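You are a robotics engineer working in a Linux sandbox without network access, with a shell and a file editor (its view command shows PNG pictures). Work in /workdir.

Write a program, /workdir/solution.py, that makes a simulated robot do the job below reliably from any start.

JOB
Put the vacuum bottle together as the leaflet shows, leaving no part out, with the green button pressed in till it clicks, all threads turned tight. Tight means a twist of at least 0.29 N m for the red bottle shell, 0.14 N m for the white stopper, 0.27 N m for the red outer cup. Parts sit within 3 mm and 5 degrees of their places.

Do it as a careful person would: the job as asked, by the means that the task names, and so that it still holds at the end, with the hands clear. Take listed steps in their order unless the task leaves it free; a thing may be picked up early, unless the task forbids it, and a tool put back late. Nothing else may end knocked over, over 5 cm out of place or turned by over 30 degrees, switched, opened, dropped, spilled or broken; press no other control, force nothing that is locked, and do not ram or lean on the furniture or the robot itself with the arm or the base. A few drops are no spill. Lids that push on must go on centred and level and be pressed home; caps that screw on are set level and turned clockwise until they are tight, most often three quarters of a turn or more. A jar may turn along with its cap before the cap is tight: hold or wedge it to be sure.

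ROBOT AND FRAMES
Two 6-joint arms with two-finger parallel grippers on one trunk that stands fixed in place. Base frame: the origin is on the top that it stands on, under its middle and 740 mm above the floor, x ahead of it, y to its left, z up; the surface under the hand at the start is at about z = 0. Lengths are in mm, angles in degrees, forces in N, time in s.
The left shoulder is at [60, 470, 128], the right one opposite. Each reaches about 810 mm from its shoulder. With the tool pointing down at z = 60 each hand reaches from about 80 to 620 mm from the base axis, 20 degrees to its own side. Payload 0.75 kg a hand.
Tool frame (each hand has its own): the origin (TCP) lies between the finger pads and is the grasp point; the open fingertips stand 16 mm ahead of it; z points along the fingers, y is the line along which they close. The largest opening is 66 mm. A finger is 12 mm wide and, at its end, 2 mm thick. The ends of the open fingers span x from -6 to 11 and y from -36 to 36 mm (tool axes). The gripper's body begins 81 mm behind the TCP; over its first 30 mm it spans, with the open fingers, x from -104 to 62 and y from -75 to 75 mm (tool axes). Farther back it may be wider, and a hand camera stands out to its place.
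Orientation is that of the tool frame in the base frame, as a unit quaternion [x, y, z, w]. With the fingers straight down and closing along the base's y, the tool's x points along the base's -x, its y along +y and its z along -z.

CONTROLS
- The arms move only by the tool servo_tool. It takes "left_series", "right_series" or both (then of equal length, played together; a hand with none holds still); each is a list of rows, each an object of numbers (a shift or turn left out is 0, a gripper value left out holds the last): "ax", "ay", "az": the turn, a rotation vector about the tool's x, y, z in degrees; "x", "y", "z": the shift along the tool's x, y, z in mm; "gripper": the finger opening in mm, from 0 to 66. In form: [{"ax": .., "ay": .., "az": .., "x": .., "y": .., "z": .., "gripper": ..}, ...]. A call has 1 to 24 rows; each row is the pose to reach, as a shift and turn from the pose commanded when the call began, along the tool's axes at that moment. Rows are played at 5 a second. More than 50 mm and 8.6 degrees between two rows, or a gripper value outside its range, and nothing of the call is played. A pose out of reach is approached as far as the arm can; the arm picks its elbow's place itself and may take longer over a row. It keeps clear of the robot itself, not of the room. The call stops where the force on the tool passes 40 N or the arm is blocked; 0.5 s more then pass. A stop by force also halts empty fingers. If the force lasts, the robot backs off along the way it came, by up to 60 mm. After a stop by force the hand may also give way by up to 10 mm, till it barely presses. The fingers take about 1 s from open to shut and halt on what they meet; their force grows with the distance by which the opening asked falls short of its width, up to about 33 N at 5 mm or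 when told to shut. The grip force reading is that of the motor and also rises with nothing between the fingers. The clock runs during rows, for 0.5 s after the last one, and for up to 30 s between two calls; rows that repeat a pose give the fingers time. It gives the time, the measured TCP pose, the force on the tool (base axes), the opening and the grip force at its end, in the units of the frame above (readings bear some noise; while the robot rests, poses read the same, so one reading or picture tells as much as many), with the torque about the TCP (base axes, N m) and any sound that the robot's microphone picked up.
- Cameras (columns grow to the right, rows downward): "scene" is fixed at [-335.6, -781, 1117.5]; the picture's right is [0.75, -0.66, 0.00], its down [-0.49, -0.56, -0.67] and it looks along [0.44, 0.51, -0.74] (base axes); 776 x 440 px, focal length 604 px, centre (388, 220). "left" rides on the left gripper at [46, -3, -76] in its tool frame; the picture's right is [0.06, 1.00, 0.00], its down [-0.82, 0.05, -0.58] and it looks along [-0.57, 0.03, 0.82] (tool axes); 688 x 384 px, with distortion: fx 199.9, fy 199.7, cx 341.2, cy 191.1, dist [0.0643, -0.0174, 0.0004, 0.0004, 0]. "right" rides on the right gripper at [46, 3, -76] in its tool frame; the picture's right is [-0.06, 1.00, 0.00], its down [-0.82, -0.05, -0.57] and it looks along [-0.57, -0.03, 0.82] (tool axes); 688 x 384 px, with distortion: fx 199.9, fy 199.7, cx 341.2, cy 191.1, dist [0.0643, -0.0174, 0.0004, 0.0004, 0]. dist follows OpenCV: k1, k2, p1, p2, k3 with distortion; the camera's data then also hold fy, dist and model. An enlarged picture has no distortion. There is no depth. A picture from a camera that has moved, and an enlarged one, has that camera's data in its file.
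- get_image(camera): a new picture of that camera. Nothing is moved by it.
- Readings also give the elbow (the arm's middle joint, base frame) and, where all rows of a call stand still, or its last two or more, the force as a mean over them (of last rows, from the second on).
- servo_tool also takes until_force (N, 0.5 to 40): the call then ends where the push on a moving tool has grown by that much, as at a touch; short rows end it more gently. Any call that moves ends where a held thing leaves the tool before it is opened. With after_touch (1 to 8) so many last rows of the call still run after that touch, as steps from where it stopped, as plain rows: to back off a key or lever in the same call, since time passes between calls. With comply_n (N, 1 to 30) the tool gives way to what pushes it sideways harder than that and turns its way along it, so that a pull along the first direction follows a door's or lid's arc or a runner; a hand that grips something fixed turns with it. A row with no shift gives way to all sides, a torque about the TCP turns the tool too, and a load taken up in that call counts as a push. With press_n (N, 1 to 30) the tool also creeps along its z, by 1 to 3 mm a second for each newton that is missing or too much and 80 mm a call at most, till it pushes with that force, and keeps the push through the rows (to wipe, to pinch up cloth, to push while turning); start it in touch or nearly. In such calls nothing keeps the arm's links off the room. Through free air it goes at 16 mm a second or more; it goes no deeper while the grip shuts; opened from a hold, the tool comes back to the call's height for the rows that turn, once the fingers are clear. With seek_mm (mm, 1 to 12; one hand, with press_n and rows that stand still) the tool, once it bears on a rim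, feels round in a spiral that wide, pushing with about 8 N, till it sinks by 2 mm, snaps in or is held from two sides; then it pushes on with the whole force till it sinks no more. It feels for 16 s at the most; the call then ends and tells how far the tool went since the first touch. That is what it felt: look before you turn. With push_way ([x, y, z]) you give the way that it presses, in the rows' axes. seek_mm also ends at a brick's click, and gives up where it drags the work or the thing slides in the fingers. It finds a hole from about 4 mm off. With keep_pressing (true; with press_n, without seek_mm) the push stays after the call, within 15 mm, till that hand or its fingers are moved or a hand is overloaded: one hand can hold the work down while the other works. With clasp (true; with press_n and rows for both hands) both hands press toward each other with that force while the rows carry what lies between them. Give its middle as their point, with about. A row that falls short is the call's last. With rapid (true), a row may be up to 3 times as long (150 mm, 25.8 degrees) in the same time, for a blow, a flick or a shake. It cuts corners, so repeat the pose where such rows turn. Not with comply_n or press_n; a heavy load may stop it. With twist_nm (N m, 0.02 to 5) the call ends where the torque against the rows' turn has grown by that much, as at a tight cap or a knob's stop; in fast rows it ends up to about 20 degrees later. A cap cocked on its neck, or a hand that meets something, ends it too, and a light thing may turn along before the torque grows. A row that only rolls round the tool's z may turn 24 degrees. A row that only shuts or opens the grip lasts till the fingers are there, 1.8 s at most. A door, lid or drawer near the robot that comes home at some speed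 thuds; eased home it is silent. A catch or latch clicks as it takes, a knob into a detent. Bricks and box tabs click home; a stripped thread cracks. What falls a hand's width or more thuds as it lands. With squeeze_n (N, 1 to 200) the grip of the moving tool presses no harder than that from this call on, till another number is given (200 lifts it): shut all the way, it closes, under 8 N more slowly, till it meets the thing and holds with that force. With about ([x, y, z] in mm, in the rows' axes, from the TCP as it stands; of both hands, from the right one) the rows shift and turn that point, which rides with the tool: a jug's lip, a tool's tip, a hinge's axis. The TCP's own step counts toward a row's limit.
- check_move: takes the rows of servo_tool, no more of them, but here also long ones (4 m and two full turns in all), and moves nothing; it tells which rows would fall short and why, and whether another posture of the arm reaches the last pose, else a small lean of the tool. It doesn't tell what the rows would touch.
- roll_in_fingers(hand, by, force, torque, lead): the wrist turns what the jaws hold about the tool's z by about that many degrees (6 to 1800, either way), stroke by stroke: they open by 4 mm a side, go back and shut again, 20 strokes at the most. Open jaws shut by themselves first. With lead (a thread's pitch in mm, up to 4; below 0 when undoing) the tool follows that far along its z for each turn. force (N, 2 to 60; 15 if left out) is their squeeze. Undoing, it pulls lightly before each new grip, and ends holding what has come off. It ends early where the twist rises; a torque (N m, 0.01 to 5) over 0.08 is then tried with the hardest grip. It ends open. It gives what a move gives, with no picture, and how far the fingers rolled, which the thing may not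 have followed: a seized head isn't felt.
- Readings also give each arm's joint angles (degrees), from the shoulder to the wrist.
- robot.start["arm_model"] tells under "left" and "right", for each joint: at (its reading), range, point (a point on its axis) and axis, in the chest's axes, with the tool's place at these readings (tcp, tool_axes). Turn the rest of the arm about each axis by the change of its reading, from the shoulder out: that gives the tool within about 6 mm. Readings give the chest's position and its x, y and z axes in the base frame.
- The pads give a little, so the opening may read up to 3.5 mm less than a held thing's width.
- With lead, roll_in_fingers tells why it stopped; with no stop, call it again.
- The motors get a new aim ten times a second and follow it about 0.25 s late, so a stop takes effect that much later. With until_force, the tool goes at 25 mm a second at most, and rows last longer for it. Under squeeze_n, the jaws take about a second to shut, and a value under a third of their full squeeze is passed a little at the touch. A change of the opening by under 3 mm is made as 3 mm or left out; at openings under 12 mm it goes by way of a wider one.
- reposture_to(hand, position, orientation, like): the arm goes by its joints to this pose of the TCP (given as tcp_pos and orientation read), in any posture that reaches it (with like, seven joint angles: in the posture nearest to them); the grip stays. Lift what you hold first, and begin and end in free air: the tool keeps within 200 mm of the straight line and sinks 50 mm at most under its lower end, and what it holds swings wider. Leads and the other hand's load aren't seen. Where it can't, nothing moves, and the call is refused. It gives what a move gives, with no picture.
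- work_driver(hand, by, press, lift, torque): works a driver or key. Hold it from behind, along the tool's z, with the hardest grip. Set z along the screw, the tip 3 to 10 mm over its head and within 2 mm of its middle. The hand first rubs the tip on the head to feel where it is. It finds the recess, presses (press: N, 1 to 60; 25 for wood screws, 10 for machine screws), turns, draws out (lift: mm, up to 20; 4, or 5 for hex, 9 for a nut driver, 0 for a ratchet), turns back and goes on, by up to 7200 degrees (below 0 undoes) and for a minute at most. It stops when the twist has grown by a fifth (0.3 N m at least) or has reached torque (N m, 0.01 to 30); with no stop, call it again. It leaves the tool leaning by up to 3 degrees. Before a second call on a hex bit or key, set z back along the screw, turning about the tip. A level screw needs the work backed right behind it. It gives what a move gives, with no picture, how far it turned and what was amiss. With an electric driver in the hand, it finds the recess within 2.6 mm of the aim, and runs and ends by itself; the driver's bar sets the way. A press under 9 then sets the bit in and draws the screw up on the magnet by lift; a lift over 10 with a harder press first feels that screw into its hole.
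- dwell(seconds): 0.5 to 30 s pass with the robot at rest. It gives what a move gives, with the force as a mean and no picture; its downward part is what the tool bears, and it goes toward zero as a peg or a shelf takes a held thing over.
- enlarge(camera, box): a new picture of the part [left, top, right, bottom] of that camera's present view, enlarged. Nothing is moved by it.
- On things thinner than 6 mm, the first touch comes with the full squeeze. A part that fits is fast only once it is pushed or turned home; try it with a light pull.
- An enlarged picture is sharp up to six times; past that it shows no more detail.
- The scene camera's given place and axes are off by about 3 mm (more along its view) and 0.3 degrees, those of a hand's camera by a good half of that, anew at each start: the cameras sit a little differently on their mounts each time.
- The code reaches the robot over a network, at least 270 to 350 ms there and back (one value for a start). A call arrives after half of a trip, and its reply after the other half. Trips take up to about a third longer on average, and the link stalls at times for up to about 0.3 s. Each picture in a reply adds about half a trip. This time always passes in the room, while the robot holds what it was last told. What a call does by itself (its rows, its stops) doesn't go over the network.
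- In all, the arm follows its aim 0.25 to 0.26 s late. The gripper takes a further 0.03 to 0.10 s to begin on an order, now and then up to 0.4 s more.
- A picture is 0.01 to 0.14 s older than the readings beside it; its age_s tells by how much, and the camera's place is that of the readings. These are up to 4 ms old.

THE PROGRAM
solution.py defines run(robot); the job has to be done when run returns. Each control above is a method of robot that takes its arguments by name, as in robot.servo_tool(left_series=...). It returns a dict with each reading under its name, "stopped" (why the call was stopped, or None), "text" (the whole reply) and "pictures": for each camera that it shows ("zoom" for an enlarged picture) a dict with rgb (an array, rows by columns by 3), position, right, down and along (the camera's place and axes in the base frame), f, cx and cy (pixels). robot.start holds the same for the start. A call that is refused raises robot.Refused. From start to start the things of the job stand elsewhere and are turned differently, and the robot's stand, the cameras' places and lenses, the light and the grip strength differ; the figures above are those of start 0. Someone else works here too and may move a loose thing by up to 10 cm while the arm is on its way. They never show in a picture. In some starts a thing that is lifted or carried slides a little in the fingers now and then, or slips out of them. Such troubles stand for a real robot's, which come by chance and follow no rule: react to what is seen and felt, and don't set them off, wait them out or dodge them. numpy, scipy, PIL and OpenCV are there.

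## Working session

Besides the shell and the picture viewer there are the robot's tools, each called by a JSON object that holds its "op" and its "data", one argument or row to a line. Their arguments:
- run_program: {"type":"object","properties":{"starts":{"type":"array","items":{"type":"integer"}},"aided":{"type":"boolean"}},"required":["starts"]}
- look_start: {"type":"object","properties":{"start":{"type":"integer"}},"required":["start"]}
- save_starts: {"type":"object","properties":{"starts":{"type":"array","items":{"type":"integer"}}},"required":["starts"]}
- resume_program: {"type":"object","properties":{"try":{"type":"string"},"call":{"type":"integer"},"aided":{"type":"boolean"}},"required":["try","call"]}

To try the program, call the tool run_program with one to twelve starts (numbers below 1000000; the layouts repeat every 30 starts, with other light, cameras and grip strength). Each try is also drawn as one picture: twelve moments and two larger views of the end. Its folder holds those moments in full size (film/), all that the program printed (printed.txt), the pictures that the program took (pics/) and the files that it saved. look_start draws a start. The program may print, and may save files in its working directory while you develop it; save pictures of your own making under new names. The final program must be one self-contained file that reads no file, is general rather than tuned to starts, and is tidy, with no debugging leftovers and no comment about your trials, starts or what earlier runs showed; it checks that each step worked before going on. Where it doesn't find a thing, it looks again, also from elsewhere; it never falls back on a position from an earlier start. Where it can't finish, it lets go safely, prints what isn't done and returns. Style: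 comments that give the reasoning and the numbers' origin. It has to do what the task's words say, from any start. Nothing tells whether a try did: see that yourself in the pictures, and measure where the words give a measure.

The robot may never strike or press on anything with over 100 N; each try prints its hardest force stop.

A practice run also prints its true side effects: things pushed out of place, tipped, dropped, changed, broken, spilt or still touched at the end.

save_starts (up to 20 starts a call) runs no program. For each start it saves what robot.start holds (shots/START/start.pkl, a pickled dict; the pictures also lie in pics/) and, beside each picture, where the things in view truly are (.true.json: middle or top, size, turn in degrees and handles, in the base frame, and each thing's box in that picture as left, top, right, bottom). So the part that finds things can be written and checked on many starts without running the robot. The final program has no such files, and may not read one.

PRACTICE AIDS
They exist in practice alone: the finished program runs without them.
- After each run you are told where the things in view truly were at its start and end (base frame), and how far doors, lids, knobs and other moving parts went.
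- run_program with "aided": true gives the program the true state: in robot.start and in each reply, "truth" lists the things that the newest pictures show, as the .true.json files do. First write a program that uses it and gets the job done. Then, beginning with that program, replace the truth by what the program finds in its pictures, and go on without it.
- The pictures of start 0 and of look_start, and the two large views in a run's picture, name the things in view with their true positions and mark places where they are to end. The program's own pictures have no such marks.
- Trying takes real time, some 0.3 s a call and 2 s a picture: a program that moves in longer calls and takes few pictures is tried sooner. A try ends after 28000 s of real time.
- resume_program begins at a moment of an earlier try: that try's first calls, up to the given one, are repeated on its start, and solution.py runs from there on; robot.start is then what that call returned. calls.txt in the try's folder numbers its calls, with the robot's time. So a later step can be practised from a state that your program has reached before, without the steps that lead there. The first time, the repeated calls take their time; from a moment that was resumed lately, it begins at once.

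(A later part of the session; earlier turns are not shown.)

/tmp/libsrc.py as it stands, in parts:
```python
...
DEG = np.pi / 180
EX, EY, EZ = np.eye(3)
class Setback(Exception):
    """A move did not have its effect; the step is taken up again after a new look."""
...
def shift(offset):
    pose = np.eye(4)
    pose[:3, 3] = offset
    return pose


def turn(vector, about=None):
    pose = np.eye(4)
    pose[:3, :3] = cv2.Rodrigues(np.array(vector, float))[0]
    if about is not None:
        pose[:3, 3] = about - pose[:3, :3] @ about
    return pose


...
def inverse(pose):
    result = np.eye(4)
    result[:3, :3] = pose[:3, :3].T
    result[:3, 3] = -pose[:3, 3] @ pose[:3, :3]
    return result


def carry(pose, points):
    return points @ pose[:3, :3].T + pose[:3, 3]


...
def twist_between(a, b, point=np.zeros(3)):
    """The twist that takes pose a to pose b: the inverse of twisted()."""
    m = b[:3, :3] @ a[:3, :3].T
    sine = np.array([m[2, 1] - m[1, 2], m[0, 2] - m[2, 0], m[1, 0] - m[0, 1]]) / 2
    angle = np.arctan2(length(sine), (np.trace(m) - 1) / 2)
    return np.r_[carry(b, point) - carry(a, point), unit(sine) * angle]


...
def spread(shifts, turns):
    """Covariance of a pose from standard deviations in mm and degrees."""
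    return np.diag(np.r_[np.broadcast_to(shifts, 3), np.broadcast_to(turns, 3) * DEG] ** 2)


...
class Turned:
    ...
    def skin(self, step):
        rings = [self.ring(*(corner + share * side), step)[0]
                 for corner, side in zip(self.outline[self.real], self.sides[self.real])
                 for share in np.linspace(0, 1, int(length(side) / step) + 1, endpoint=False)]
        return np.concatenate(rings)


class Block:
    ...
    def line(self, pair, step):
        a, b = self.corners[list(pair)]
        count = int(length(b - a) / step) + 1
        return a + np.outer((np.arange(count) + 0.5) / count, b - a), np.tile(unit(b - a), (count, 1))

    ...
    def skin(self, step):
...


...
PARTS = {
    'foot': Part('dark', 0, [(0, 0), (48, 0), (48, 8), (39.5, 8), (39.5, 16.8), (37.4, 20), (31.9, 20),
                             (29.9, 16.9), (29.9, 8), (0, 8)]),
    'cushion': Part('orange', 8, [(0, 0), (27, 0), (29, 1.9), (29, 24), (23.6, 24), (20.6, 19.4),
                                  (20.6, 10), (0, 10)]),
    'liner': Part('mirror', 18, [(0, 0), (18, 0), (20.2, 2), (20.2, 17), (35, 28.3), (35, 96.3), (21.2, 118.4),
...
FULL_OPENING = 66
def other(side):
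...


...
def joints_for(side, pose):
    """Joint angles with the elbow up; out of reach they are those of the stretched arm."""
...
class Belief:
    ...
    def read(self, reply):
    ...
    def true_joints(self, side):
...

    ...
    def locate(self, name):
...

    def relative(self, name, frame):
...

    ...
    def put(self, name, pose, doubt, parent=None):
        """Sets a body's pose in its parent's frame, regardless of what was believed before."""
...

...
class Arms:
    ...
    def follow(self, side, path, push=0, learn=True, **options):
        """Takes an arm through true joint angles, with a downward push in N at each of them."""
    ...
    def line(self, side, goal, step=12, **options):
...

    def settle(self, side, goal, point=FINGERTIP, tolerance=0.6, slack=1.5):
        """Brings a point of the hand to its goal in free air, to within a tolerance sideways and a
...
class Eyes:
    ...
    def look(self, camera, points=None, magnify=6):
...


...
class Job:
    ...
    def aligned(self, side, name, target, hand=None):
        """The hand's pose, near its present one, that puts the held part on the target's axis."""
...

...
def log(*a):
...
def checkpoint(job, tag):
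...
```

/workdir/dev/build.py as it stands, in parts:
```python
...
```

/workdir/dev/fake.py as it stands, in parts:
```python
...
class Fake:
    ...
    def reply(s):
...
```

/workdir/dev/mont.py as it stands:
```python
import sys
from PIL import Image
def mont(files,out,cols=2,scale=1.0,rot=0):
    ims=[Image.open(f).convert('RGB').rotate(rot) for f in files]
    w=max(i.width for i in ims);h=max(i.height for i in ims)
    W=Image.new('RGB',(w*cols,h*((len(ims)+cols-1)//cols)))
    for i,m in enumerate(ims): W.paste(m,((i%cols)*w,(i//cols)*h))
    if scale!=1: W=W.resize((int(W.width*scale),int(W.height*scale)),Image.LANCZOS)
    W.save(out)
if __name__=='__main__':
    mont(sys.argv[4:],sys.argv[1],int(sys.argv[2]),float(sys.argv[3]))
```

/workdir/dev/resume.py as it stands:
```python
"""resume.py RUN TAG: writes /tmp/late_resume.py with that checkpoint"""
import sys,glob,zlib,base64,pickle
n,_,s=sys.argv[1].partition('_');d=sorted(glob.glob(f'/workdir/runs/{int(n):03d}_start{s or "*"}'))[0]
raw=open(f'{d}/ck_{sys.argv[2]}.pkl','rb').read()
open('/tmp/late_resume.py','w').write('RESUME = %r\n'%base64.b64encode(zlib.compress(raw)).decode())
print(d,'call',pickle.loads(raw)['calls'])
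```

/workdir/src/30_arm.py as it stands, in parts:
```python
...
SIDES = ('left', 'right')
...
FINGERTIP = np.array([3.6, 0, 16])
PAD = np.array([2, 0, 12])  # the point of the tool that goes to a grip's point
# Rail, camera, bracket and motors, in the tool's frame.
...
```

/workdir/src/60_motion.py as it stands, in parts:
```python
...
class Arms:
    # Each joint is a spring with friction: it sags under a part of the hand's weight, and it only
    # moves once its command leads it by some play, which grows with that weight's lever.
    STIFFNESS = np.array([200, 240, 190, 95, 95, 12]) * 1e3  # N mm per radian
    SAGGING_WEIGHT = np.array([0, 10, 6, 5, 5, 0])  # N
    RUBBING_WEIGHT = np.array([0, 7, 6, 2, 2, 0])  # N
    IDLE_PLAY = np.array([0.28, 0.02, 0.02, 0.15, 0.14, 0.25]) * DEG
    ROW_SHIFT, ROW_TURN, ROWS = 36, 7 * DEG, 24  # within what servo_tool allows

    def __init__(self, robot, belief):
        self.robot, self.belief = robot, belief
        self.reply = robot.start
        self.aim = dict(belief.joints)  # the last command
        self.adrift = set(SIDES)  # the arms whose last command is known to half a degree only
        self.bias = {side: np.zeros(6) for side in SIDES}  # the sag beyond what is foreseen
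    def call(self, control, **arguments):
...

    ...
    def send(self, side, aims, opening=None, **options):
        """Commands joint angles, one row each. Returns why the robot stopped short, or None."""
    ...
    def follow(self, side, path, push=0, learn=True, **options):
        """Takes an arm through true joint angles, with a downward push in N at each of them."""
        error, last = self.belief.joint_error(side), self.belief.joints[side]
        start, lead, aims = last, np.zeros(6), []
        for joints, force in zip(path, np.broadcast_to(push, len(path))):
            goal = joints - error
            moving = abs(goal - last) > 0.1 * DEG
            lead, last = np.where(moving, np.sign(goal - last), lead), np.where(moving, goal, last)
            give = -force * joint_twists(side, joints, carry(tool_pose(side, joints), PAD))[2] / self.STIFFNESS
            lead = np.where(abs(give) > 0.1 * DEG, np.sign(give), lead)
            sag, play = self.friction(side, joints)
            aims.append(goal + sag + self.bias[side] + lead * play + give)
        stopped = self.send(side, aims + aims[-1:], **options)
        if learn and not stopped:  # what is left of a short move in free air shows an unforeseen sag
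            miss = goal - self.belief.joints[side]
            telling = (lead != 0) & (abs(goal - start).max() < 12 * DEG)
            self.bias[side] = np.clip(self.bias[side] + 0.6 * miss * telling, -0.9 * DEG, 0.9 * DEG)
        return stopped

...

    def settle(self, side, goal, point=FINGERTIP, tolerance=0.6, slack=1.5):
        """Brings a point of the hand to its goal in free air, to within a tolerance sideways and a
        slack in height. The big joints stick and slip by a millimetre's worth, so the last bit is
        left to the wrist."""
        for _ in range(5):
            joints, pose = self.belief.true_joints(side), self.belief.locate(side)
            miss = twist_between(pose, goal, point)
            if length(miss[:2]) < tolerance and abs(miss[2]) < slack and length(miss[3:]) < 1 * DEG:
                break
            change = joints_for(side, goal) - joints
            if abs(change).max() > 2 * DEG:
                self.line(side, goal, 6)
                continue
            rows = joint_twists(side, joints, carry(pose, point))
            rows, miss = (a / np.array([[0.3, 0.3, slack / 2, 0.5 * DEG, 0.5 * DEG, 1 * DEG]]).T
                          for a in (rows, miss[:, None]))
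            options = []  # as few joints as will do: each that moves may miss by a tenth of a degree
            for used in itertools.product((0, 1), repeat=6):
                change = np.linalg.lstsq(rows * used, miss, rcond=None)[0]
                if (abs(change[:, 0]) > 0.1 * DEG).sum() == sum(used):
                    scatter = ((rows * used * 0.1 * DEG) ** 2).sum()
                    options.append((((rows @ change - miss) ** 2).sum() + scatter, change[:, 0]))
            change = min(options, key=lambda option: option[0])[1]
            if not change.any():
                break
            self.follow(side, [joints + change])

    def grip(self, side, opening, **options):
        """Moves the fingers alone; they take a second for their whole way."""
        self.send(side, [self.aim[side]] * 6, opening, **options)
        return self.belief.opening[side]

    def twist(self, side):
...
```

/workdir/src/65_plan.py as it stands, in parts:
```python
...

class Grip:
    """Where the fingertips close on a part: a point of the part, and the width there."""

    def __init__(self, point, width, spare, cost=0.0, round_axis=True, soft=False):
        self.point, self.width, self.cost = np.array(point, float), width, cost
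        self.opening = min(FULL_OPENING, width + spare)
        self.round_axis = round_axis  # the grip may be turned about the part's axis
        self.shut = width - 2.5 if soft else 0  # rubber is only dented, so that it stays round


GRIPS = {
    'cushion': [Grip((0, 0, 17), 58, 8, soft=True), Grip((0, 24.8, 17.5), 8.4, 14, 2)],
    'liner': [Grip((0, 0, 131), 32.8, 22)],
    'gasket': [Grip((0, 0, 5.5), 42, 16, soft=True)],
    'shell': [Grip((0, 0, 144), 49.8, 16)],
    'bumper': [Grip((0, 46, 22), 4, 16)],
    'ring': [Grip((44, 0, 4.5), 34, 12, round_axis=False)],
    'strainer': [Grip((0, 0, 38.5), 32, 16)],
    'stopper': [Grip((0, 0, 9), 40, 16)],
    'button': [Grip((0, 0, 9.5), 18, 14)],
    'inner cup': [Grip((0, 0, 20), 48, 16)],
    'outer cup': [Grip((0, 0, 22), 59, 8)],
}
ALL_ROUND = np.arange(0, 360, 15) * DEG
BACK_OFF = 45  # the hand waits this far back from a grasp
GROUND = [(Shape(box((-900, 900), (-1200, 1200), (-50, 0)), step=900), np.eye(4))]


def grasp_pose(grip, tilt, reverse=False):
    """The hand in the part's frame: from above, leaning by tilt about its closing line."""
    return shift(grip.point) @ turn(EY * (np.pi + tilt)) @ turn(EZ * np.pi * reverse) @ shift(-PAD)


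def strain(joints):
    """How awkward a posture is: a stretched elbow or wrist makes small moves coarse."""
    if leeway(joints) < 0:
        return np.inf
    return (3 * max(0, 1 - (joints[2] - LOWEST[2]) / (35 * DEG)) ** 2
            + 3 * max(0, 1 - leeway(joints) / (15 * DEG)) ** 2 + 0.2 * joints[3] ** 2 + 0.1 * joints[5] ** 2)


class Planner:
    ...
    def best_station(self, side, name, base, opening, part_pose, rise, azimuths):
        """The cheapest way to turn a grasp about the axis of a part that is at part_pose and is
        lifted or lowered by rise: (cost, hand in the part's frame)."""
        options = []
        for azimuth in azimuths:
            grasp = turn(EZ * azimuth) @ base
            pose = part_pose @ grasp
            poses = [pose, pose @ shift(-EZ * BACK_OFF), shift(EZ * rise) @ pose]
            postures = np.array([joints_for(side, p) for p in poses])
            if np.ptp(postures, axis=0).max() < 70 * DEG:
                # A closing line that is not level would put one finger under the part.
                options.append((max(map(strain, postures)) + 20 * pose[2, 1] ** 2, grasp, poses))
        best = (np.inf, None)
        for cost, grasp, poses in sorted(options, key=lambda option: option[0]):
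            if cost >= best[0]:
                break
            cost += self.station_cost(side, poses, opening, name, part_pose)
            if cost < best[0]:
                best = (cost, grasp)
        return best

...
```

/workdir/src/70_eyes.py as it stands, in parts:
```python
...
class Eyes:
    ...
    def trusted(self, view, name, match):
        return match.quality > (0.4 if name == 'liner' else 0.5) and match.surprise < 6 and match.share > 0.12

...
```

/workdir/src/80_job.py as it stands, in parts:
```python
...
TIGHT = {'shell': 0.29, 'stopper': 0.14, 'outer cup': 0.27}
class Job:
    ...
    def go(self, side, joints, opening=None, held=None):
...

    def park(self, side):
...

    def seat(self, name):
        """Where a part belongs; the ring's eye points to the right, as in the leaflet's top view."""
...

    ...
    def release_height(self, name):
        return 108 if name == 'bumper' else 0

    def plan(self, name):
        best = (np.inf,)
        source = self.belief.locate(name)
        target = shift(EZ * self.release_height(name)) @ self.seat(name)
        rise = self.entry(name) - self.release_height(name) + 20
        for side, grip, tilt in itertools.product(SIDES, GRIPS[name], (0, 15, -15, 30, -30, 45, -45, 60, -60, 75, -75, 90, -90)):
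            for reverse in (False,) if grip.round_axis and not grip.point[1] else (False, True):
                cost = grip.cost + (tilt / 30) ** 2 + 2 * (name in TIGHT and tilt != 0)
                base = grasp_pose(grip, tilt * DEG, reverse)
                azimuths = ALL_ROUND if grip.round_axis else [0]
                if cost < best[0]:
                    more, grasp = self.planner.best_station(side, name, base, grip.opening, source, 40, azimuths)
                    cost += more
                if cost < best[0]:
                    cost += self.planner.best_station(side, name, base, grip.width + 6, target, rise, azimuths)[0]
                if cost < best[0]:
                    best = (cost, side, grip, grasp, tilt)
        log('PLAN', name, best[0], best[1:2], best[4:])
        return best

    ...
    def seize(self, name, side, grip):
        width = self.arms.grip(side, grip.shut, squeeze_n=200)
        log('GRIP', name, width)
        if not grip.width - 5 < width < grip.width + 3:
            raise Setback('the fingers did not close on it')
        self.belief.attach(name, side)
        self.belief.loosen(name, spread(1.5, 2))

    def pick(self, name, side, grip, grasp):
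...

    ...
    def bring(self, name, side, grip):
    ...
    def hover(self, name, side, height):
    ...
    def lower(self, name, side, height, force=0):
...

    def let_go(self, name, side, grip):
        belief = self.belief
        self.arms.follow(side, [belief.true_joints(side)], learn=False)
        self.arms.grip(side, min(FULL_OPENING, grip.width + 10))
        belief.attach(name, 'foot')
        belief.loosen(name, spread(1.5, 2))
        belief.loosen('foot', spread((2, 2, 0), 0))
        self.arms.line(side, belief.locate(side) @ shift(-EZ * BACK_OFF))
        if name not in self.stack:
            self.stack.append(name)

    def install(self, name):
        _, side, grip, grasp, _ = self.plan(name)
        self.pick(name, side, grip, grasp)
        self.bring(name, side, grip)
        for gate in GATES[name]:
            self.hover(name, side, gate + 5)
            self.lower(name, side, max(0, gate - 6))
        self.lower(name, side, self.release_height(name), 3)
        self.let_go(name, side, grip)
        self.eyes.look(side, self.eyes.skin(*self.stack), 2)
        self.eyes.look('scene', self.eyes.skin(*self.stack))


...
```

```bash
cd /workdir && python3 - <<'E'
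p='/workdir/src/60_motion.py';s=open(p).read()
s=s.replace("np.array([0.28, 0.02, 0.02, 0.15, 0.14, 0.25]) * DEG","np.array([0.25, 0.02, 0.02, 0.11, 0.11, 0.21]) * DEG")
s=s.replace("RUBBING_WEIGHT = np.array([0, 7, 6, 2, 2, 0])","RUBBING_WEIGHT = np.array([0, 6.5, 5.7, 3, 3, 0])")
s=s.replace("self.bias[side] + 0.6 * miss * telling,","self.bias[side] + share * miss * telling,")
s=s.replace("""            self.bias[side] = np.clip(""","""            share = np.where(abs(miss) > 0.3 * DEG, 0.6, 0.25)  # less than that is mostly scatter
            self.bias[side] = np.clip(""")
s=s.replace("tolerance=0.6, slack=1.5","tolerance=0.8, slack=1.5").replace("rows * used * 0.1 * DEG","rows * used * 0.13 * DEG")
s=s.replace('''    def grip(self, side, opening, **options):
        """Moves the fingers alone; they take a second for their whole way."""
        self.send(side, [self.aim[side]] * 6, opening, **options)
        return self.belief.opening[side]
''','''    def grip(self, side, *openings):
        """Moves the fingers alone, a row for each opening; they need two more rows to get there."""
        rows = [{'gripper': float(np.clip(width, 0, FULL_OPENING))} for width in openings + openings[-1:] * 2]
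        if self.call('servo_tool', **{side + '_series': rows})['stopped']:
            self.aim[side] = self.belief.joints[side]
            self.adrift.add(side)
            self.call('servo_tool', **{side + '_series': rows[-3:]})
        return self.belief.opening[side]
''')
open(p,'w').write(s)
p='/workdir/src/65_plan.py';s=open(p).read()
s=s.replace("self.shut = width - 2.5 if soft else 0  # rubber is only dented, so that it stays round","self.shut = width - (3.5 if soft else 9)  # rubber is only dented, so that it stays round")
s=s.replace("'gasket': [Grip((0, 0, 5.5), 42, 16, soft=True)]","'gasket': [Grip((0, 19, 9), 4.1, 14)]")
open(p,'w').write(s)
p='/workdir/src/80_job.py';s=open(p).read()
s=s.replace("width = self.arms.grip(side, grip.shut, squeeze_n=200)","width = self.arms.grip(side, *np.arange(grip.opening, grip.shut, -3.1), grip.shut)")
s=s.replace("self.arms.grip(side, min(FULL_OPENING, grip.width + 10))","self.arms.grip(side, grip.width + 3, grip.width + 6, grip.width + 10)")
open(p,'w').write(s)
E
cat > dev/x3.py <<'E'
def experiment(job):
    name = 'gasket'
    _, side, grip, grasp, _ = job.plan(name)
    job.pick(name, side, grip, grasp)
    log('INHAND', twist_between(inverse(grasp), job.belief.relative(name, side), grip.point) / np.repeat([1, DEG], 3))
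    job.bring(name, side, grip)
    job.hover(name, side, 26)
    job.lower(name, side, 17.5)
    job.eyes.look(side, job.eyes.skin(name), 3)
    job.let_go(name, side, grip)
    job.belief.put(name, shift(EZ * 150), spread((1, 1, 8), 4), 'foot')
    job.eyes.look(side, job.eyes.skin(name), 3)
    job.park(side)
    job.eyes.look('scene', job.eyes.skin(*job.stack))
    checkpoint(job, 'shell')
E
python3 dev/resume.py 14_7 gasket; python3 dev/build.py dev/x3.py /tmp/late_resume.py
```

```text
/workdir/runs/014_start7 call 55
1401 lines
```

{"op": "resume_program", "data": {
  "try": "runs/014_start7",
  "call": 55,
  "aided": true
}}

```text
start 7: the program ran to its end; ended at 88 s after 0 calls; force stops 0; side effects: none; picture: runs/016_start7/film.png
truly, at the start (base frame, mm): orange cushion middle [208.0, 52.0, 20.0], turned 93.0 degrees; bottle liner middle [318.0, -110.0, 81.0], turned -90.0 degrees; white gasket middle [230.0, -268.0, 14.0], turned 5.0 degrees; grey bumper ring middle [464.0, -214.0, 23.0], turned 149.0 degrees; yellow carrying ring middle [433.0, 446.0, 12.0], turned -175.0 degrees; tea strainer middle [489.0, 149.0, 30.0], turned -81.0 degrees; cream inner cup middle [426.0, 43.0, 30.0], turned 99.0 degrees; red bottle shell middle [343.0, 223.0, 51.0], turned -5.0 degrees; white stopper middle [210.0, 342.0, 23.0], turned 178.0 degrees; green pouring button middle [309.0, -335.0, 15.0], turned 61.0 degrees; red outer cup middle [531.0, -359.0, 41.0], turned -68.0 degrees; bottle foot middle [308.0, 60.0, 18.0], turned -90.0 degrees; bottle work board middle [363.0, 60.0, 10.0], turned -90.0 degrees; leaflet middle [656.0, 60.0, 133.0], turned -90.0 degrees
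truly, at the end (base frame, mm): orange cushion middle [308.0, 60.0, 28.0], turned 60.0 degrees; bottle liner middle [308.0, 59.0, 98.0], turned -89.0 degrees; white gasket middle [230.0, -268.0, 14.0], turned 5.0 degrees; grey bumper ring middle [464.0, -214.0, 23.0], turned 149.0 degrees; yellow carrying ring middle [433.0, 446.0, 12.0], turned -175.0 degrees; tea strainer middle [489.0, 149.0, 30.0], turned -81.0 degrees; cream inner cup middle [426.0, 43.0, 30.0], turned 99.0 degrees; red bottle shell middle [343.0, 223.0, 51.0], turned -5.0 degrees; white stopper middle [210.0, 342.0, 23.0], turned 178.0 degrees; green pouring button middle [309.0, -335.0, 15.0], turned 61.0 degrees; red outer cup middle [531.0, -359.0, 41.0], turned -68.0 degrees; bottle foot middle [308.0, 60.0, 18.0], turned -90.0 degrees; bottle work board middle [363.0, 60.0, 10.0], turned -90.0 degrees; leaflet middle [656.0, 60.0, 133.0], turned -90.0 degrees
~~~^^^^^^^^^^^^^^^^
  File "solution.py", line 1284, in experiment
    _, side, grip, grasp, _ = job.plan(name)
    ^^^^^^^^^^^^^^^^^^^^^^^
ValueError: not enough values to unpack (expected 5, got 1)
```

```bash
cd /workdir && V=2 dev/L 16 | grep -v " [+-] \(board\|foot\|cushion\|strainer\|shell\|bumper\|inner\|stopper\|right\|left\|button\|outer\|ring\|liner\)\|joints\|LOOK" | tail -32; python3 dev/mont.py /tmp/a.png 3 0.55 $(ls runs/016*/v*.jpg | tail -9)
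```

```text
[55 0s] PLAN gasket inf () ()
[55 0s] Traceback (most recent call last):
  File "solution.py", line 1392, in run
    try: experiment(resumed(robot)) if 'RESUME' in globals() else _run(robot)
         ~~~~~~~~~~^^^^^^^^^^^^^^^^
  File "solution.py", line 1284, in experiment
    _, side, grip, grasp, _ = job.plan(name)
    ^^^^^^^^^^^^^^^^^^^^^^^
ValueError: not enough values to unpack (expected 5, got 1)

[55 0s] END cpu 1.44ls: cannot access 'runs/016*/v*.jpg': No such file or directory
Traceback (most recent call last):
  File "/workdir/dev/mont.py", line 11, in <module>
    mont(sys.argv[4:],sys.argv[1],int(sys.argv[2]),float(sys.argv[3]))
    ~~~~^^^^^^^^^^^^^^^^^^^^^^^^^^^^^^^^^^^^^^^^^^^^^^^^^^^^^^^^^^^^^^
  File "/workdir/dev/mont.py", line 5, in mont
    w=max(i.width for i in ims);h=max(i.height for i in ims)
ValueError: max() iterable argument is empty
```

View /tmp/a.png

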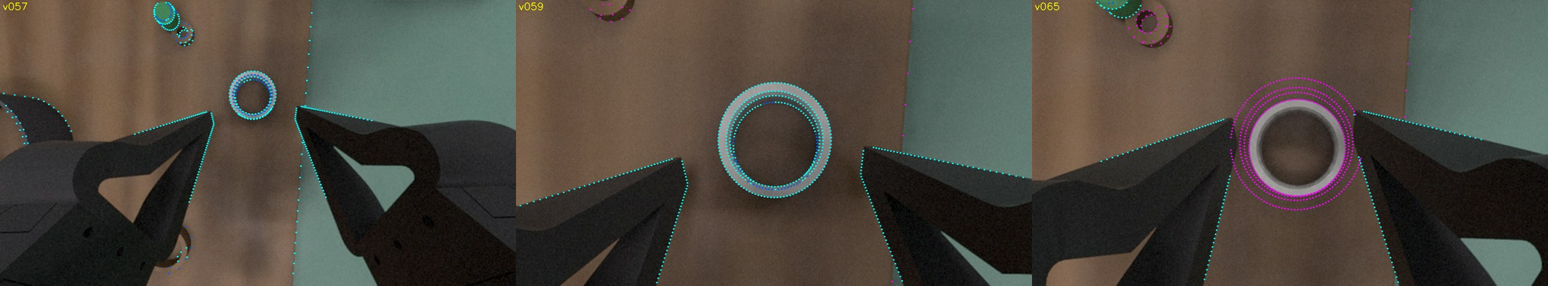

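```bash
cd /workdir && python3 - <<'E'
p='/workdir/src/65_plan.py';s=open(p).read()
a=s.index("class Grip:");b=s.index("ALL_ROUND")
s=s[:a]+'''class Grip:
    """Where the fingers close on a part: the width there, and the band of heights they may use.

    They close on the part's axis, or on an upright line at some offset from it.
    """

    def __init__(self, width, low, high, offset=(0, 0), soft=False):
        self.width, self.low, self.high, self.offset = width, low, high, offset
        self.opening = min(FULL_OPENING, width + 16)
        self.shut = width - (3.5 if soft else 9)  # rubber is only dented, so that it stays round

    def pose(self, lean, reverse=False):
        """The hand in the part's frame, leaning about its closing line, as far down as the band allows."""
        # The more the fingers cross the axis, the farther they reach past it, where they are wider.
        depth = 3 + np.clip(self.width / 2 - 5, 0, 8) * np.sin(lean) ** 2
        hand = turn(EY * (np.pi + lean)) @ turn(EZ * np.pi * reverse) @ shift((-PAD[0], 0, depth - FINGERTIP[2]))
        corners = np.array([(x + flare * back, 0, 16 - back) for x, flare in ((-1, -0.36), (8.1, 0.2))
                            for back in (0, depth)])
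        height = min(self.low - carry(hand, corners)[:, 2].min(), self.high - 1)
        return shift((*self.offset, height)) @ hand


GRIPS = {
    'cushion': Grip(58, 14, 24, soft=True),
    'liner': Grip(32.8, 126.5, 143),
    'gasket': Grip(4.1, 5, 11, (0, 19)),
    'shell': Grip(49.8, 139, 160),
    'bumper': Grip(4, 16, 30, (0, 46)),
    'ring': Grip(34, 1.5, 7, (44, 0)),
    'strainer': Grip(32, 35.5, 43),
    'stopper': Grip(40, 6, 27),
    'button': Grip(18, 6.5, 13),
    'inner cup': Grip(48, 16, 42),
    'outer cup': Grip(59, 18, 62),
}
'''+s[b:]
a=s.index("def grasp_pose");b=s.index("def strain")
s=s[:a]+s[b:]
open(p,'w').write(s)
p='/workdir/src/30_arm.py';s=open(p).read()
s=s.replace("PAD = np.array([2, 0, 12])  # the point of the tool that goes to a grip's point","PAD = np.array([2.5, 0, 13])  # where the fingers bear on what they hold")
open(p,'w').write(s)
p='/workdir/src/80_job.py';s=open(p).read()
s=s.replace("return 108 if name == 'bumper' else 0","return {'bumper': 108, 'gasket': 17.6}.get(name, 0)")
a=s.index("        for side, grip, tilt in");b=s.index("                if cost < best[0]:")
s=s[:a]+'''        grip = GRIPS[name]
        for side, tilt in itertools.product(SIDES, (0, 15, -15, 30, -30, 45, -45, 60, -60, 75, -75, 90, -90)):
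            for reverse in (False, True) if any(grip.offset) else (False,):
                cost = (tilt / 30) ** 2 + 2 * (name in TIGHT and tilt != 0)
                base = grip.pose(tilt * DEG, reverse)
                azimuths = [0] if name == 'ring' else ALL_ROUND
'''+s[b:]
s=s.replace("ALL_ROUND if grip.round_axis else [0]","[0] if name == 'ring' else ALL_ROUND")
open(p,'w').write(s)
E
sed -i 's/, grip.point)/, PARTS[name].centre)/' dev/x3.py; python3 dev/build.py dev/x3.py /tmp/late_resume.py
```

```text
1409 lines
```

{"op": "resume_program", "data": {
  "try": "runs/014_start7",
  "call": 55,
  "aided": true
}}

```text
start 7: the program ran to its end; ended at 142 s after 29 calls; force stops 0; side effects: none; picture: runs/017_start7/film.png
truly, at the start (base frame, mm): orange cushion middle [208.0, 52.0, 20.0], turned 93.0 degrees; bottle liner middle [318.0, -110.0, 81.0], turned -90.0 degrees; white gasket middle [230.0, -268.0, 14.0], turned 5.0 degrees; grey bumper ring middle [464.0, -214.0, 23.0], turned 149.0 degrees; yellow carrying ring middle [433.0, 446.0, 12.0], turned -175.0 degrees; tea strainer middle [489.0, 149.0, 30.0], turned -81.0 degrees; cream inner cup middle [426.0, 43.0, 30.0], turned 99.0 degrees; red bottle shell middle [343.0, 223.0, 51.0], turned -5.0 degrees; white stopper middle [210.0, 342.0, 23.0], turned 178.0 degrees; green pouring button middle [309.0, -335.0, 15.0], turned 61.0 degrees; red outer cup middle [531.0, -359.0, 41.0], turned -68.0 degrees; bottle foot middle [308.0, 60.0, 18.0], turned -90.0 degrees; bottle work board middle [363.0, 60.0, 10.0], turned -90.0 degrees; leaflet middle [656.0, 60.0, 133.0], turned -90.0 degrees
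truly, at the end (base frame, mm): orange cushion middle [308.0, 60.0, 28.0], turned 60.0 degrees; bottle liner middle [308.0, 59.0, 98.0], turned -89.0 degrees; white gasket middle [309.0, 60.0, 174.0], turned 151.0 degrees; grey bumper ring middle [464.0, -214.0, 23.0], turned 149.0 degrees; yellow carrying ring middle [433.0, 446.0, 12.0], turned -175.0 degrees; tea strainer middle [489.0, 149.0, 30.0], turned -81.0 degrees; cream inner cup middle [426.0, 43.0, 30.0], turned 99.0 degrees; red bottle shell middle [343.0, 223.0, 51.0], turned -5.0 degrees; white stopper middle [210.0, 342.0, 23.0], turned 178.0 degrees; red outer cup middle [531.0, -359.0, 41.0], turned -68.0 degrees; yellow teacloth middle [307.0, -504.0, 26.0], its own corners [[310.0, -473.0, 1.0], [400.0, -546.0, 1.0], [336.0, -447.0, 1.0], [192.0, -516.0, 1.0]], 17% lying open
```

```bash
cd /workdir && cat > dev/P <<'E'
#!/bin/bash
# P RUN part [from] [to]: log with the fits of one part only
V=${V:-2} /workdir/dev/L $1 $3 $4 | awk -v p="$2" '{ if ($3=="LOOK"||$3=="joints") next; if (($3=="+"||$3=="-") && $4 !~ p) next; print }' | sed 's/  */ /g'
E
chmod +x dev/P; dev/P 17 gasket; python3 dev/mont.py /tmp/a.png 3 0.55 $(ls runs/017*/v*.jpg | tail -9)
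```

```text
[55 0s] PLAN gasket 1.55 ('right',) (30,)
[57 93s] + gasket q0.63 vis0.83 n128 sur0.4 jump [-0.2 -0.2 -0.6] [ 0.1 -0. -0. ] err[-0.1 -0.3 0.2] tilt 0.0/0
[59 95s] + gasket q0.79 vis0.77 n295 sur2.0 jump [0.7 0.8 0.1] [ 0.6 -0.5 0.2] err[-0.2 0.4 0.1] tilt 0.1/0
[63 104s] GRIP gasket 3.20
[65 106s] + gasket q0.83 vis0.57 n240 sur0.6 jump [ 0.1 -0.1 -0.7] [ 0.3 -1.3 -0.1] err[0.3 0.1 0.8] tilt 1.1/1
[65 106s] INHAND [ 0.07 0.64 -0.5 0.86 0.37 0.41]
[65 106s] HOVER gasket 0.56
[68 115s] + gasket q0.64 vis0.57 n119 sur0.9 jump [-0.1 -0.4 1.3] [0.3 0.7 0.1] err[1. 0.7 0.3] tilt 0.8/1
[69 115s] MISS [ -2.55 0.86 -17.43] [0.61 0.48 0. ] sd [0.46 0.41 0.82]
[74 122s] + gasket q0.82 vis0.60 n393 sur1.3 jump [ 0. 0.3 -0. ] [-0.6 -0.2 -0.1] err[-0.3 0.1 2.6] tilt 0.5/1
[74 122s] MISS [ 0.75 0.42 -3.72] [-0.42 -0.2 -0. ] sd [0.47 0.35 0.79]
[76 125s] LOWER gasket to 17.50 F 0 got [ 0.06 0.58 21.01]
[77 125s] + gasket q0.78 vis0.58 n388 sur1.0 jump [ 0.1 0.2 -0.4] [0. 1.3 0.2] err[-0.7 0.5 2.9] tilt 0.3/1
[81 131s] + gasket q0.83 vis0.80 n390 sur1.7 jump [ 0.3 1.7 -12. ] [-0.7 0.5 0.1] err[-0.9 0.6 1.6] tilt 0.7/1
[84 141s] + gasket q0.86 vis1.00 n245 sur2.0 jump [0. 0.9 1.1] [ 0.4 -0. -0. ] err[-0.6 0.6 0.4] tilt 0.4/1
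[84 141s] CHECKPOINT shell
[84 141s] END cpu 3.07
```

View /tmp/a.png

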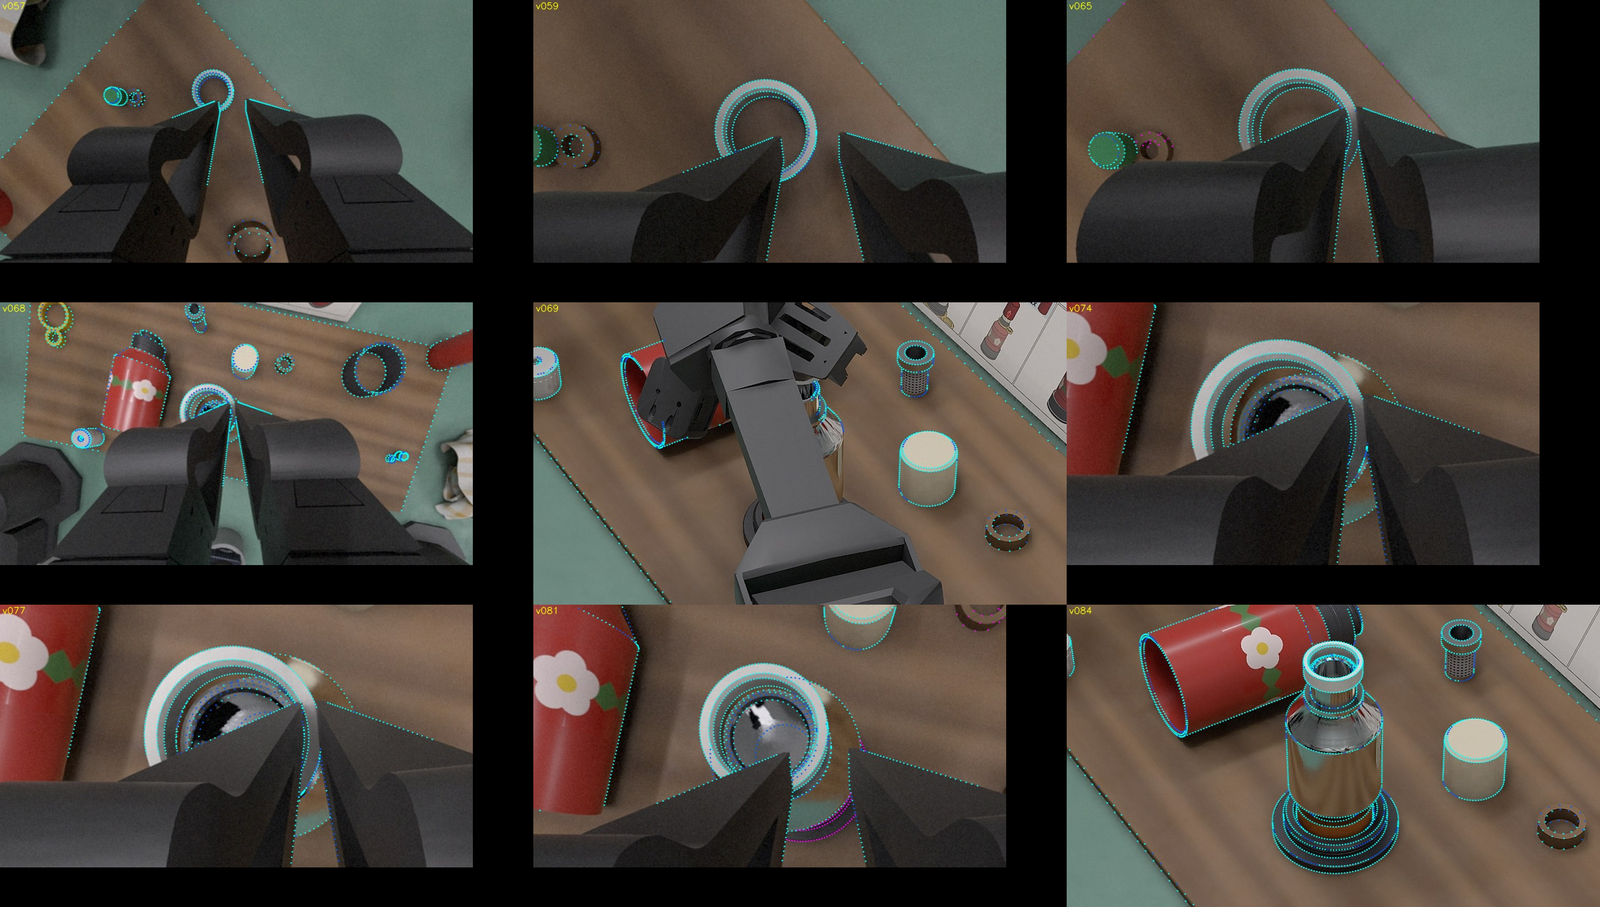

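```bash
cd /workdir
python3 - <<'E'
p='/workdir/src/65_plan.py';s=open(p).read()
s=s.replace("def strain(",'''def pressing_pose(point, lean):
    """The hand in a part's frame with the lowest spot of its fingertips on a point."""
    return shift(point) @ turn(EY * (np.pi + lean)) @ shift(4.5 * np.sign(lean) * EX - FINGERTIP)


def strain(''')
open(p,'w').write(s)
p='/workdir/src/80_job.py';s=open(p).read()
s=s.replace("    def install(self",'''    def bear_down(self, side, pose, most, home):
        """Pushes the hand straight down from a pose, harder whenever it sticks, until it bears with
        the most force. Returns how far it sank; home is how far it is meant to."""
        arms, force, sunk = self.arms, 4, pose[2, 3] - self.belief.locate(side)[2, 3]
        while True:
            goal = shift(-EZ * (sunk + np.clip(home - sunk, 0, 3))) @ pose
            if arms.follow(side, [joints_for(side, goal)] * 2, force, learn=False):
                raise Setback('the push was stopped')
            before, sunk = sunk, pose[2, 3] - self.belief.locate(side)[2, 3]
            log('PUSH', force, 'sunk', sunk, 'off', (self.belief.locate(side) - pose)[:2, 3], 'F', arms.reply[side + '_force'])
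            if sunk > home + 6 or force >= most and sunk - before < 0.7:
                return sunk
            if sunk - before < 1.5:
                force = min(most, force + 6)

    def press(self, name, opening, most):
        belief, arms = self.belief, self.arms
        best = (np.inf,)
        for side, tilt in itertools.product(SIDES, (0, 15, -15, 30, -30, 45, -45)):
            cost = (tilt / 20) ** 2
            if cost < best[0]:
                more, grasp = self.planner.best_station(side, name, pressing_pose(EZ * PARTS[name].height, tilt * DEG), opening,
                                                        self.seat(name), self.height(name) + 30, ALL_ROUND)
                if cost + more < best[0]:
                    best = (cost + more, side, grasp, tilt)
        log('PRESS', name, best[0], best[1], best[3])
        _, side, grasp, _ = best

        def above(gap):
            return shift(belief.locate(name)[:3, 3] + EZ * gap) @ turn(-EZ * np.pi / 2) @ grasp

        self.park(other(side))
        self.go(side, joints_for(side, above(30)), opening)
        self.eyes.look(side)
        arms.line(side, above(5), 6)
        self.eyes.look(side, self.eyes.skin(name), 3)
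        arms.settle(side, above(4), slack=2.5)
        start = above(0)
        arms.line(side, start, 3, learn=False)
        sunk = self.bear_down(side, start, most, self.height(name))
        arms.follow(side, [belief.true_joints(side)], learn=False)
        arms.line(side, shift(EZ * 30) @ start, 6)
        belief.put(name, shift(-EZ * sunk) @ belief.relative(name, 'foot'), spread((1, 1, 3), 3), 'foot')
        self.eyes.look(side, self.eyes.skin(name), 3)

    def install(self''')
open(p,'w').write(s)
E
cat > dev/x3.py <<'E'
def experiment(job):
    job.press('gasket', 35.5, 28)
    for side in SIDES: job.park(side)
    job.eyes.look('scene', job.eyes.skin(*job.stack))
    log('HEIGHT', job.height('gasket'))
    checkpoint(job, 'shell')
    name = 'shell'
    _, side, grip, grasp, _ = job.plan(name)
    job.pick(name, side, grip, grasp)
    log('INHAND', twist_between(inverse(grasp), job.belief.relative(name, side), EZ * 145) / np.repeat([1, DEG], 3))
    checkpoint(job, 'held')
E
python3 dev/resume.py 17 shell; python3 dev/build.py dev/x3.py /tmp/late_resume.py; tail -2 runs/017_start7/calls.txt
```

```text
/workdir/runs/017_start7 call 84
1455 lines
83 140.9 s servo_tool
84 141.3 s enlarge
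```

{"op": "resume_program", "data": {
  "try": "runs/017_start7",
  "call": 84,
  "aided": true
}}

```text
start 7: the program ran to its end; ended at 198 s after 32 calls; force stops 0; side effects: tea flask shell is still touched; picture: runs/018_start7/film.png
truly, at the start (base frame, mm): orange cushion middle [208.0, 52.0, 20.0], turned 93.0 degrees; bottle liner middle [318.0, -110.0, 81.0], turned -90.0 degrees; white gasket middle [230.0, -268.0, 14.0], turned 5.0 degrees; grey bumper ring middle [464.0, -214.0, 23.0], turned 149.0 degrees; yellow carrying ring middle [433.0, 446.0, 12.0], turned -175.0 degrees; tea strainer middle [489.0, 149.0, 30.0], turned -81.0 degrees; cream inner cup middle [426.0, 43.0, 30.0], turned 99.0 degrees; red bottle shell middle [343.0, 223.0, 51.0], turned -5.0 degrees; white stopper middle [210.0, 342.0, 23.0], turned 178.0 degrees; green pouring button middle [309.0, -335.0, 15.0], turned 61.0 degrees; red outer cup middle [531.0, -359.0, 41.0], turned -68.0 degrees; bottle foot middle [308.0, 60.0, 18.0], turned -90.0 degrees; bottle work board middle [363.0, 60.0, 10.0], turned -90.0 degrees; leaflet middle [656.0, 60.0, 133.0], turned -90.0 degrees
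truly, at the end (base frame, mm): orange cushion middle [308.0, 60.0, 28.0], turned 60.0 degrees; bottle liner middle [308.0, 59.0, 98.0], turned -89.0 degrees; white gasket middle [309.0, 60.0, 155.0], turned 151.0 degrees; grey bumper ring middle [464.0, -214.0, 23.0], turned 149.0 degrees; yellow carrying ring middle [433.0, 446.0, 12.0], turned -175.0 degrees; tea strainer middle [489.0, 149.0, 30.0], turned -81.0 degrees; cream inner cup middle [426.0, 43.0, 30.0], turned 99.0 degrees; red bottle shell middle [344.0, 223.0, 89.0], turned 111.0 degrees; white stopper middle [210.0, 342.0, 23.0], turned 178.0 degrees; red outer cup middle [531.0, -359.0, 41.0], turned -68.0 degrees; bottle work board middle [363.0, 60.0, 10.0], turned -90.0 degrees; bottle foot middle [308.0, 60.0, 18.0], turned -90.0 degrees; yellow teacloth middle [307.0, -504.0, 26.0], its own corners [[310.0, -473.0, 1.0], [400.0, -546.0, 1.0], [336.0, -447.0, 1.0], [192.0, -516.0, 1.0]], 17% lying open; leaflet middle [656.0, 60.0, 133.0], turned -90.0 degrees
```

```bash
cd /workdir && dev/P 18 "gasket|shell" | cut -c1-150 | grep -v "shell q" ; dev/P 18 shell | tail -7;  python3 dev/mont.py /tmp/a.png 3 0.55 $(ls runs/018*/v*.jpg | tail -6)
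```

```text
[84 0s] PRESS gasket 0.06 left 0
[86 146s] + gasket q0.69 vis0.93 n156 sur1.2 jump [ 0.3 0. -0.8] [ 0.2 -0.3 -0.3] err[-0.5 0.7 0.3] tilt 0.5/1
[88 148s] + gasket q0.71 vis0.94 n611 sur1.8 jump [-0.2 0.6 -1.1] [-1.1 -0.2 0. ] err[-0.6 0.6 0.5] tilt 0.5/1
[92 155s] PUSH 4 sunk 2.72 off [-0.1 -0.57] F [1.5, -2.6, 11.1]
[93 156s] PUSH 4 sunk 3.91 off [ 0.12 -1.04] F [1.5, -2.6, 11.9]
[94 158s] PUSH 10 sunk 7.02 off [ 0.02 -0.58] F [0.3, -2.0, 15.6]
[95 159s] PUSH 10 sunk 10.33 off [-0.36 -0.38] F [1.1, -1.5, 15.5]
[96 160s] PUSH 10 sunk 14.23 off [-0.44 -0.62] F [0.5, -1.2, 14.6]
[97 162s] PUSH 10 sunk 18.65 off [-0.54 -0.26] F [1.6, -1.7, 14.7]
[98 163s] PUSH 10 sunk 18.78 off [-0.12 -0.84] F [1.7, -2.4, 17.8]
[99 165s] PUSH 16 sunk 18.92 off [-0.09 -0.63] F [0.8, -3.1, 23.4]
[100 166s] PUSH 22 sunk 19.02 off [-0.18 -0.71] F [1.7, -4.2, 32.0]
[101 168s] PUSH 28 sunk 19.00 off [-0.39 -0.38] F [2.3, -4.5, 37.4]
[104 172s] + gasket q0.79 vis0.64 n310 sur0.7 jump [-0.1 0.8 -1.5] [0.6 0.9 0.6] err[-0.7 0.6 1.4] tilt 0.5/0
[106 177s] + gasket q0.85 vis0.60 n154 sur0.5 jump [0.1 0.3 0. ] [ 0.3 -0.2 0.2] err[-0.7 0.6 1.1] tilt 0.7/0
[106 177s] HEIGHT 1.11
[106 177s] CHECKPOINT shell
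[106 177s] PLAN shell 7.73 ('left',) (60,)
[114 195s] GRIP shell 49.20
[116 197s] INHAND [-0.61 0.21 1.89 -0.56 -0.73 -0.68]
[116 197s] CHECKPOINT held
[116 197s] END cpu 2.51
[109 185s] + shell q0.69 vis1.00 n305 sur3.2 jump [3.1 1.9 1.9] [ 0. 0.1 -0.3] err[-0.2 0.5 0. ] tilt 89.8/90
[111 187s] + shell q0.70 vis1.00 n498 sur0.9 jump [0.4 0.4 0.4] [-0. -0. 0.1] err[-0.3 0.5 0.1] tilt 89.8/90
[114 195s] GRIP shell 49.20
[116 197s] - shell q0.46 vis0.93 n447 sur0.4 jump [ 0.4 -0.2 0.2] [ 0.6 -0. 0.1] err[-0.7 1.5 0.1] tilt 89.6/90
[116 197s] INHAND [-0.61 0.21 1.89 -0.56 -0.73 -0.68]
[116 197s] CHECKPOINT held
[116 197s] END cpu 2.51
```

View /tmp/a.png

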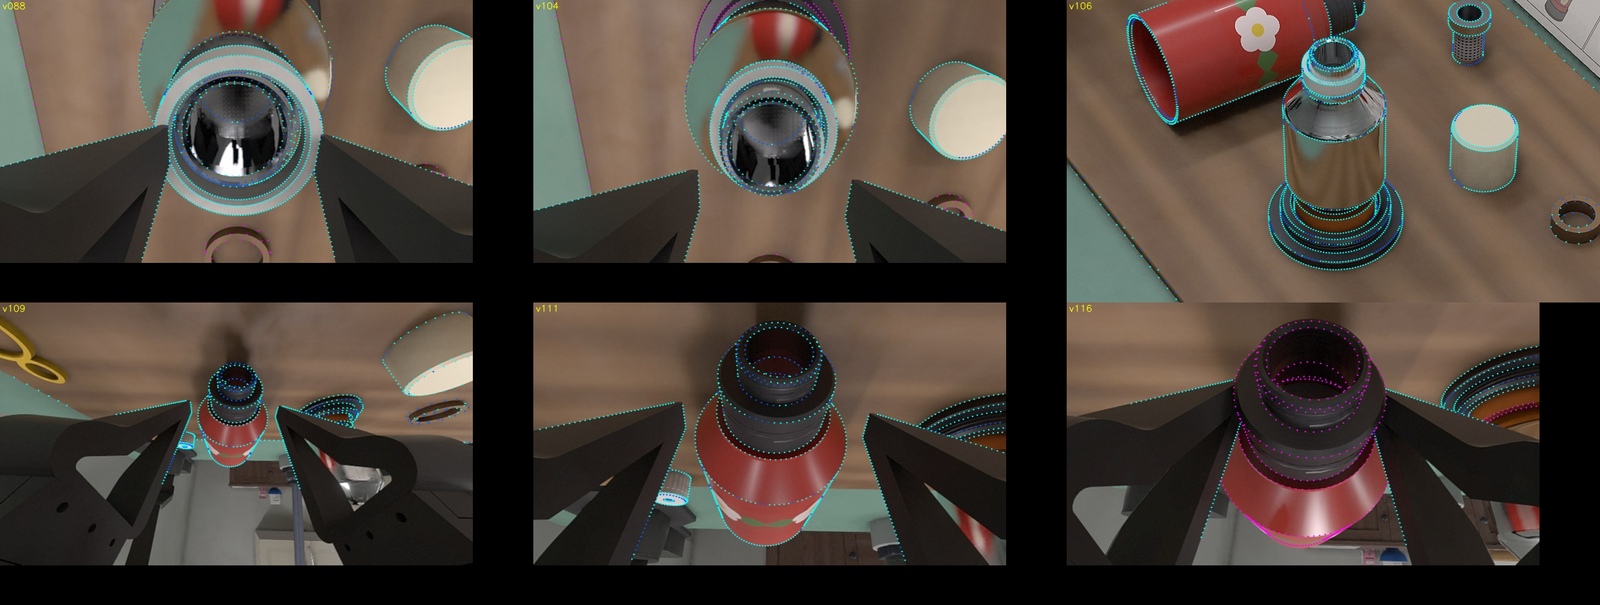

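```bash
cd /workdir && sed -i "s/return match.quality > (0.4 if name == 'liner' else 0.5)/return match.quality > (0.4 if name in ('liner', 'shell') else 0.5)/" src/70_eyes.py && cat > dev/x3.py <<'E'
def experiment(job):
    name, side = 'shell', 'left'; grip = GRIPS[name]; b, a = job.belief, job.arms
    job.bring(name, side, grip)
    job.hover(name, side, 160)
    job.lower(name, side, 100)
    job.hover(name, side, 26)
    job.lower(name, side, 10)
    job.bear_down(side, job.aligned(side, name, job.seat(name)), 4, 0)
    job.eyes.look('scene', job.eyes.skin(name, 'foot'))
    log('HEIGHT', job.height(name))
    job.let_go(name, side, grip)
    job.eyes.look(side)
    job.park(side)
    job.eyes.look('scene', job.eyes.skin(name, 'foot'))
    log('HEIGHT', job.height(name))
    checkpoint(job, 'screw')
E
python3 dev/resume.py 18 held; python3 dev/build.py dev/x3.py /tmp/late_resume.py
```

```text
/workdir/runs/018_start7 call 116
1460 lines
```

{"op": "resume_program", "data": {
  "try": "runs/018_start7",
  "call": 116,
  "aided": true
}}

```text
start 7: the program ran to its end; ended at 248 s after 26 calls; force stops 0; side effects: none; picture: runs/019_start7/film.png
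truly, at the start (base frame, mm): orange cushion middle [208.0, 52.0, 20.0], turned 93.0 degrees; bottle liner middle [318.0, -110.0, 81.0], turned -90.0 degrees; white gasket middle [230.0, -268.0, 14.0], turned 5.0 degrees; grey bumper ring middle [464.0, -214.0, 23.0], turned 149.0 degrees; yellow carrying ring middle [433.0, 446.0, 12.0], turned -175.0 degrees; tea strainer middle [489.0, 149.0, 30.0], turned -81.0 degrees; cream inner cup middle [426.0, 43.0, 30.0], turned 99.0 degrees; red bottle shell middle [343.0, 223.0, 51.0], turned -5.0 degrees; white stopper middle [210.0, 342.0, 23.0], turned 178.0 degrees; green pouring button middle [309.0, -335.0, 15.0], turned 61.0 degrees; red outer cup middle [531.0, -359.0, 41.0], turned -68.0 degrees; bottle foot middle [308.0, 60.0, 18.0], turned -90.0 degrees; bottle work board middle [363.0, 60.0, 10.0], turned -90.0 degrees; leaflet middle [656.0, 60.0, 133.0], turned -90.0 degrees
truly, at the end (base frame, mm): orange cushion middle [308.0, 60.0, 28.0], turned 60.0 degrees; bottle liner middle [308.0, 59.0, 98.0], turned -89.0 degrees; white gasket middle [309.0, 60.0, 155.0], turned 151.0 degrees; grey bumper ring middle [464.0, -214.0, 23.0], turned 149.0 degrees; yellow carrying ring middle [433.0, 446.0, 12.0], turned -175.0 degrees; tea strainer middle [489.0, 149.0, 30.0], turned -81.0 degrees; cream inner cup middle [426.0, 43.0, 30.0], turned 99.0 degrees; red bottle shell middle [308.0, 60.0, 108.0], turned 60.0 degrees; white stopper middle [210.0, 342.0, 23.0], turned 178.0 degrees; red outer cup middle [531.0, -359.0, 41.0], turned -68.0 degrees; yellow teacloth middle [307.0, -504.0, 26.0], its own corners [[310.0, -473.0, 1.0], [400.0, -546.0, 1.0], [336.0, -447.0, 1.0], [192.0, -516.0, 1.0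]], 17% lying open
```

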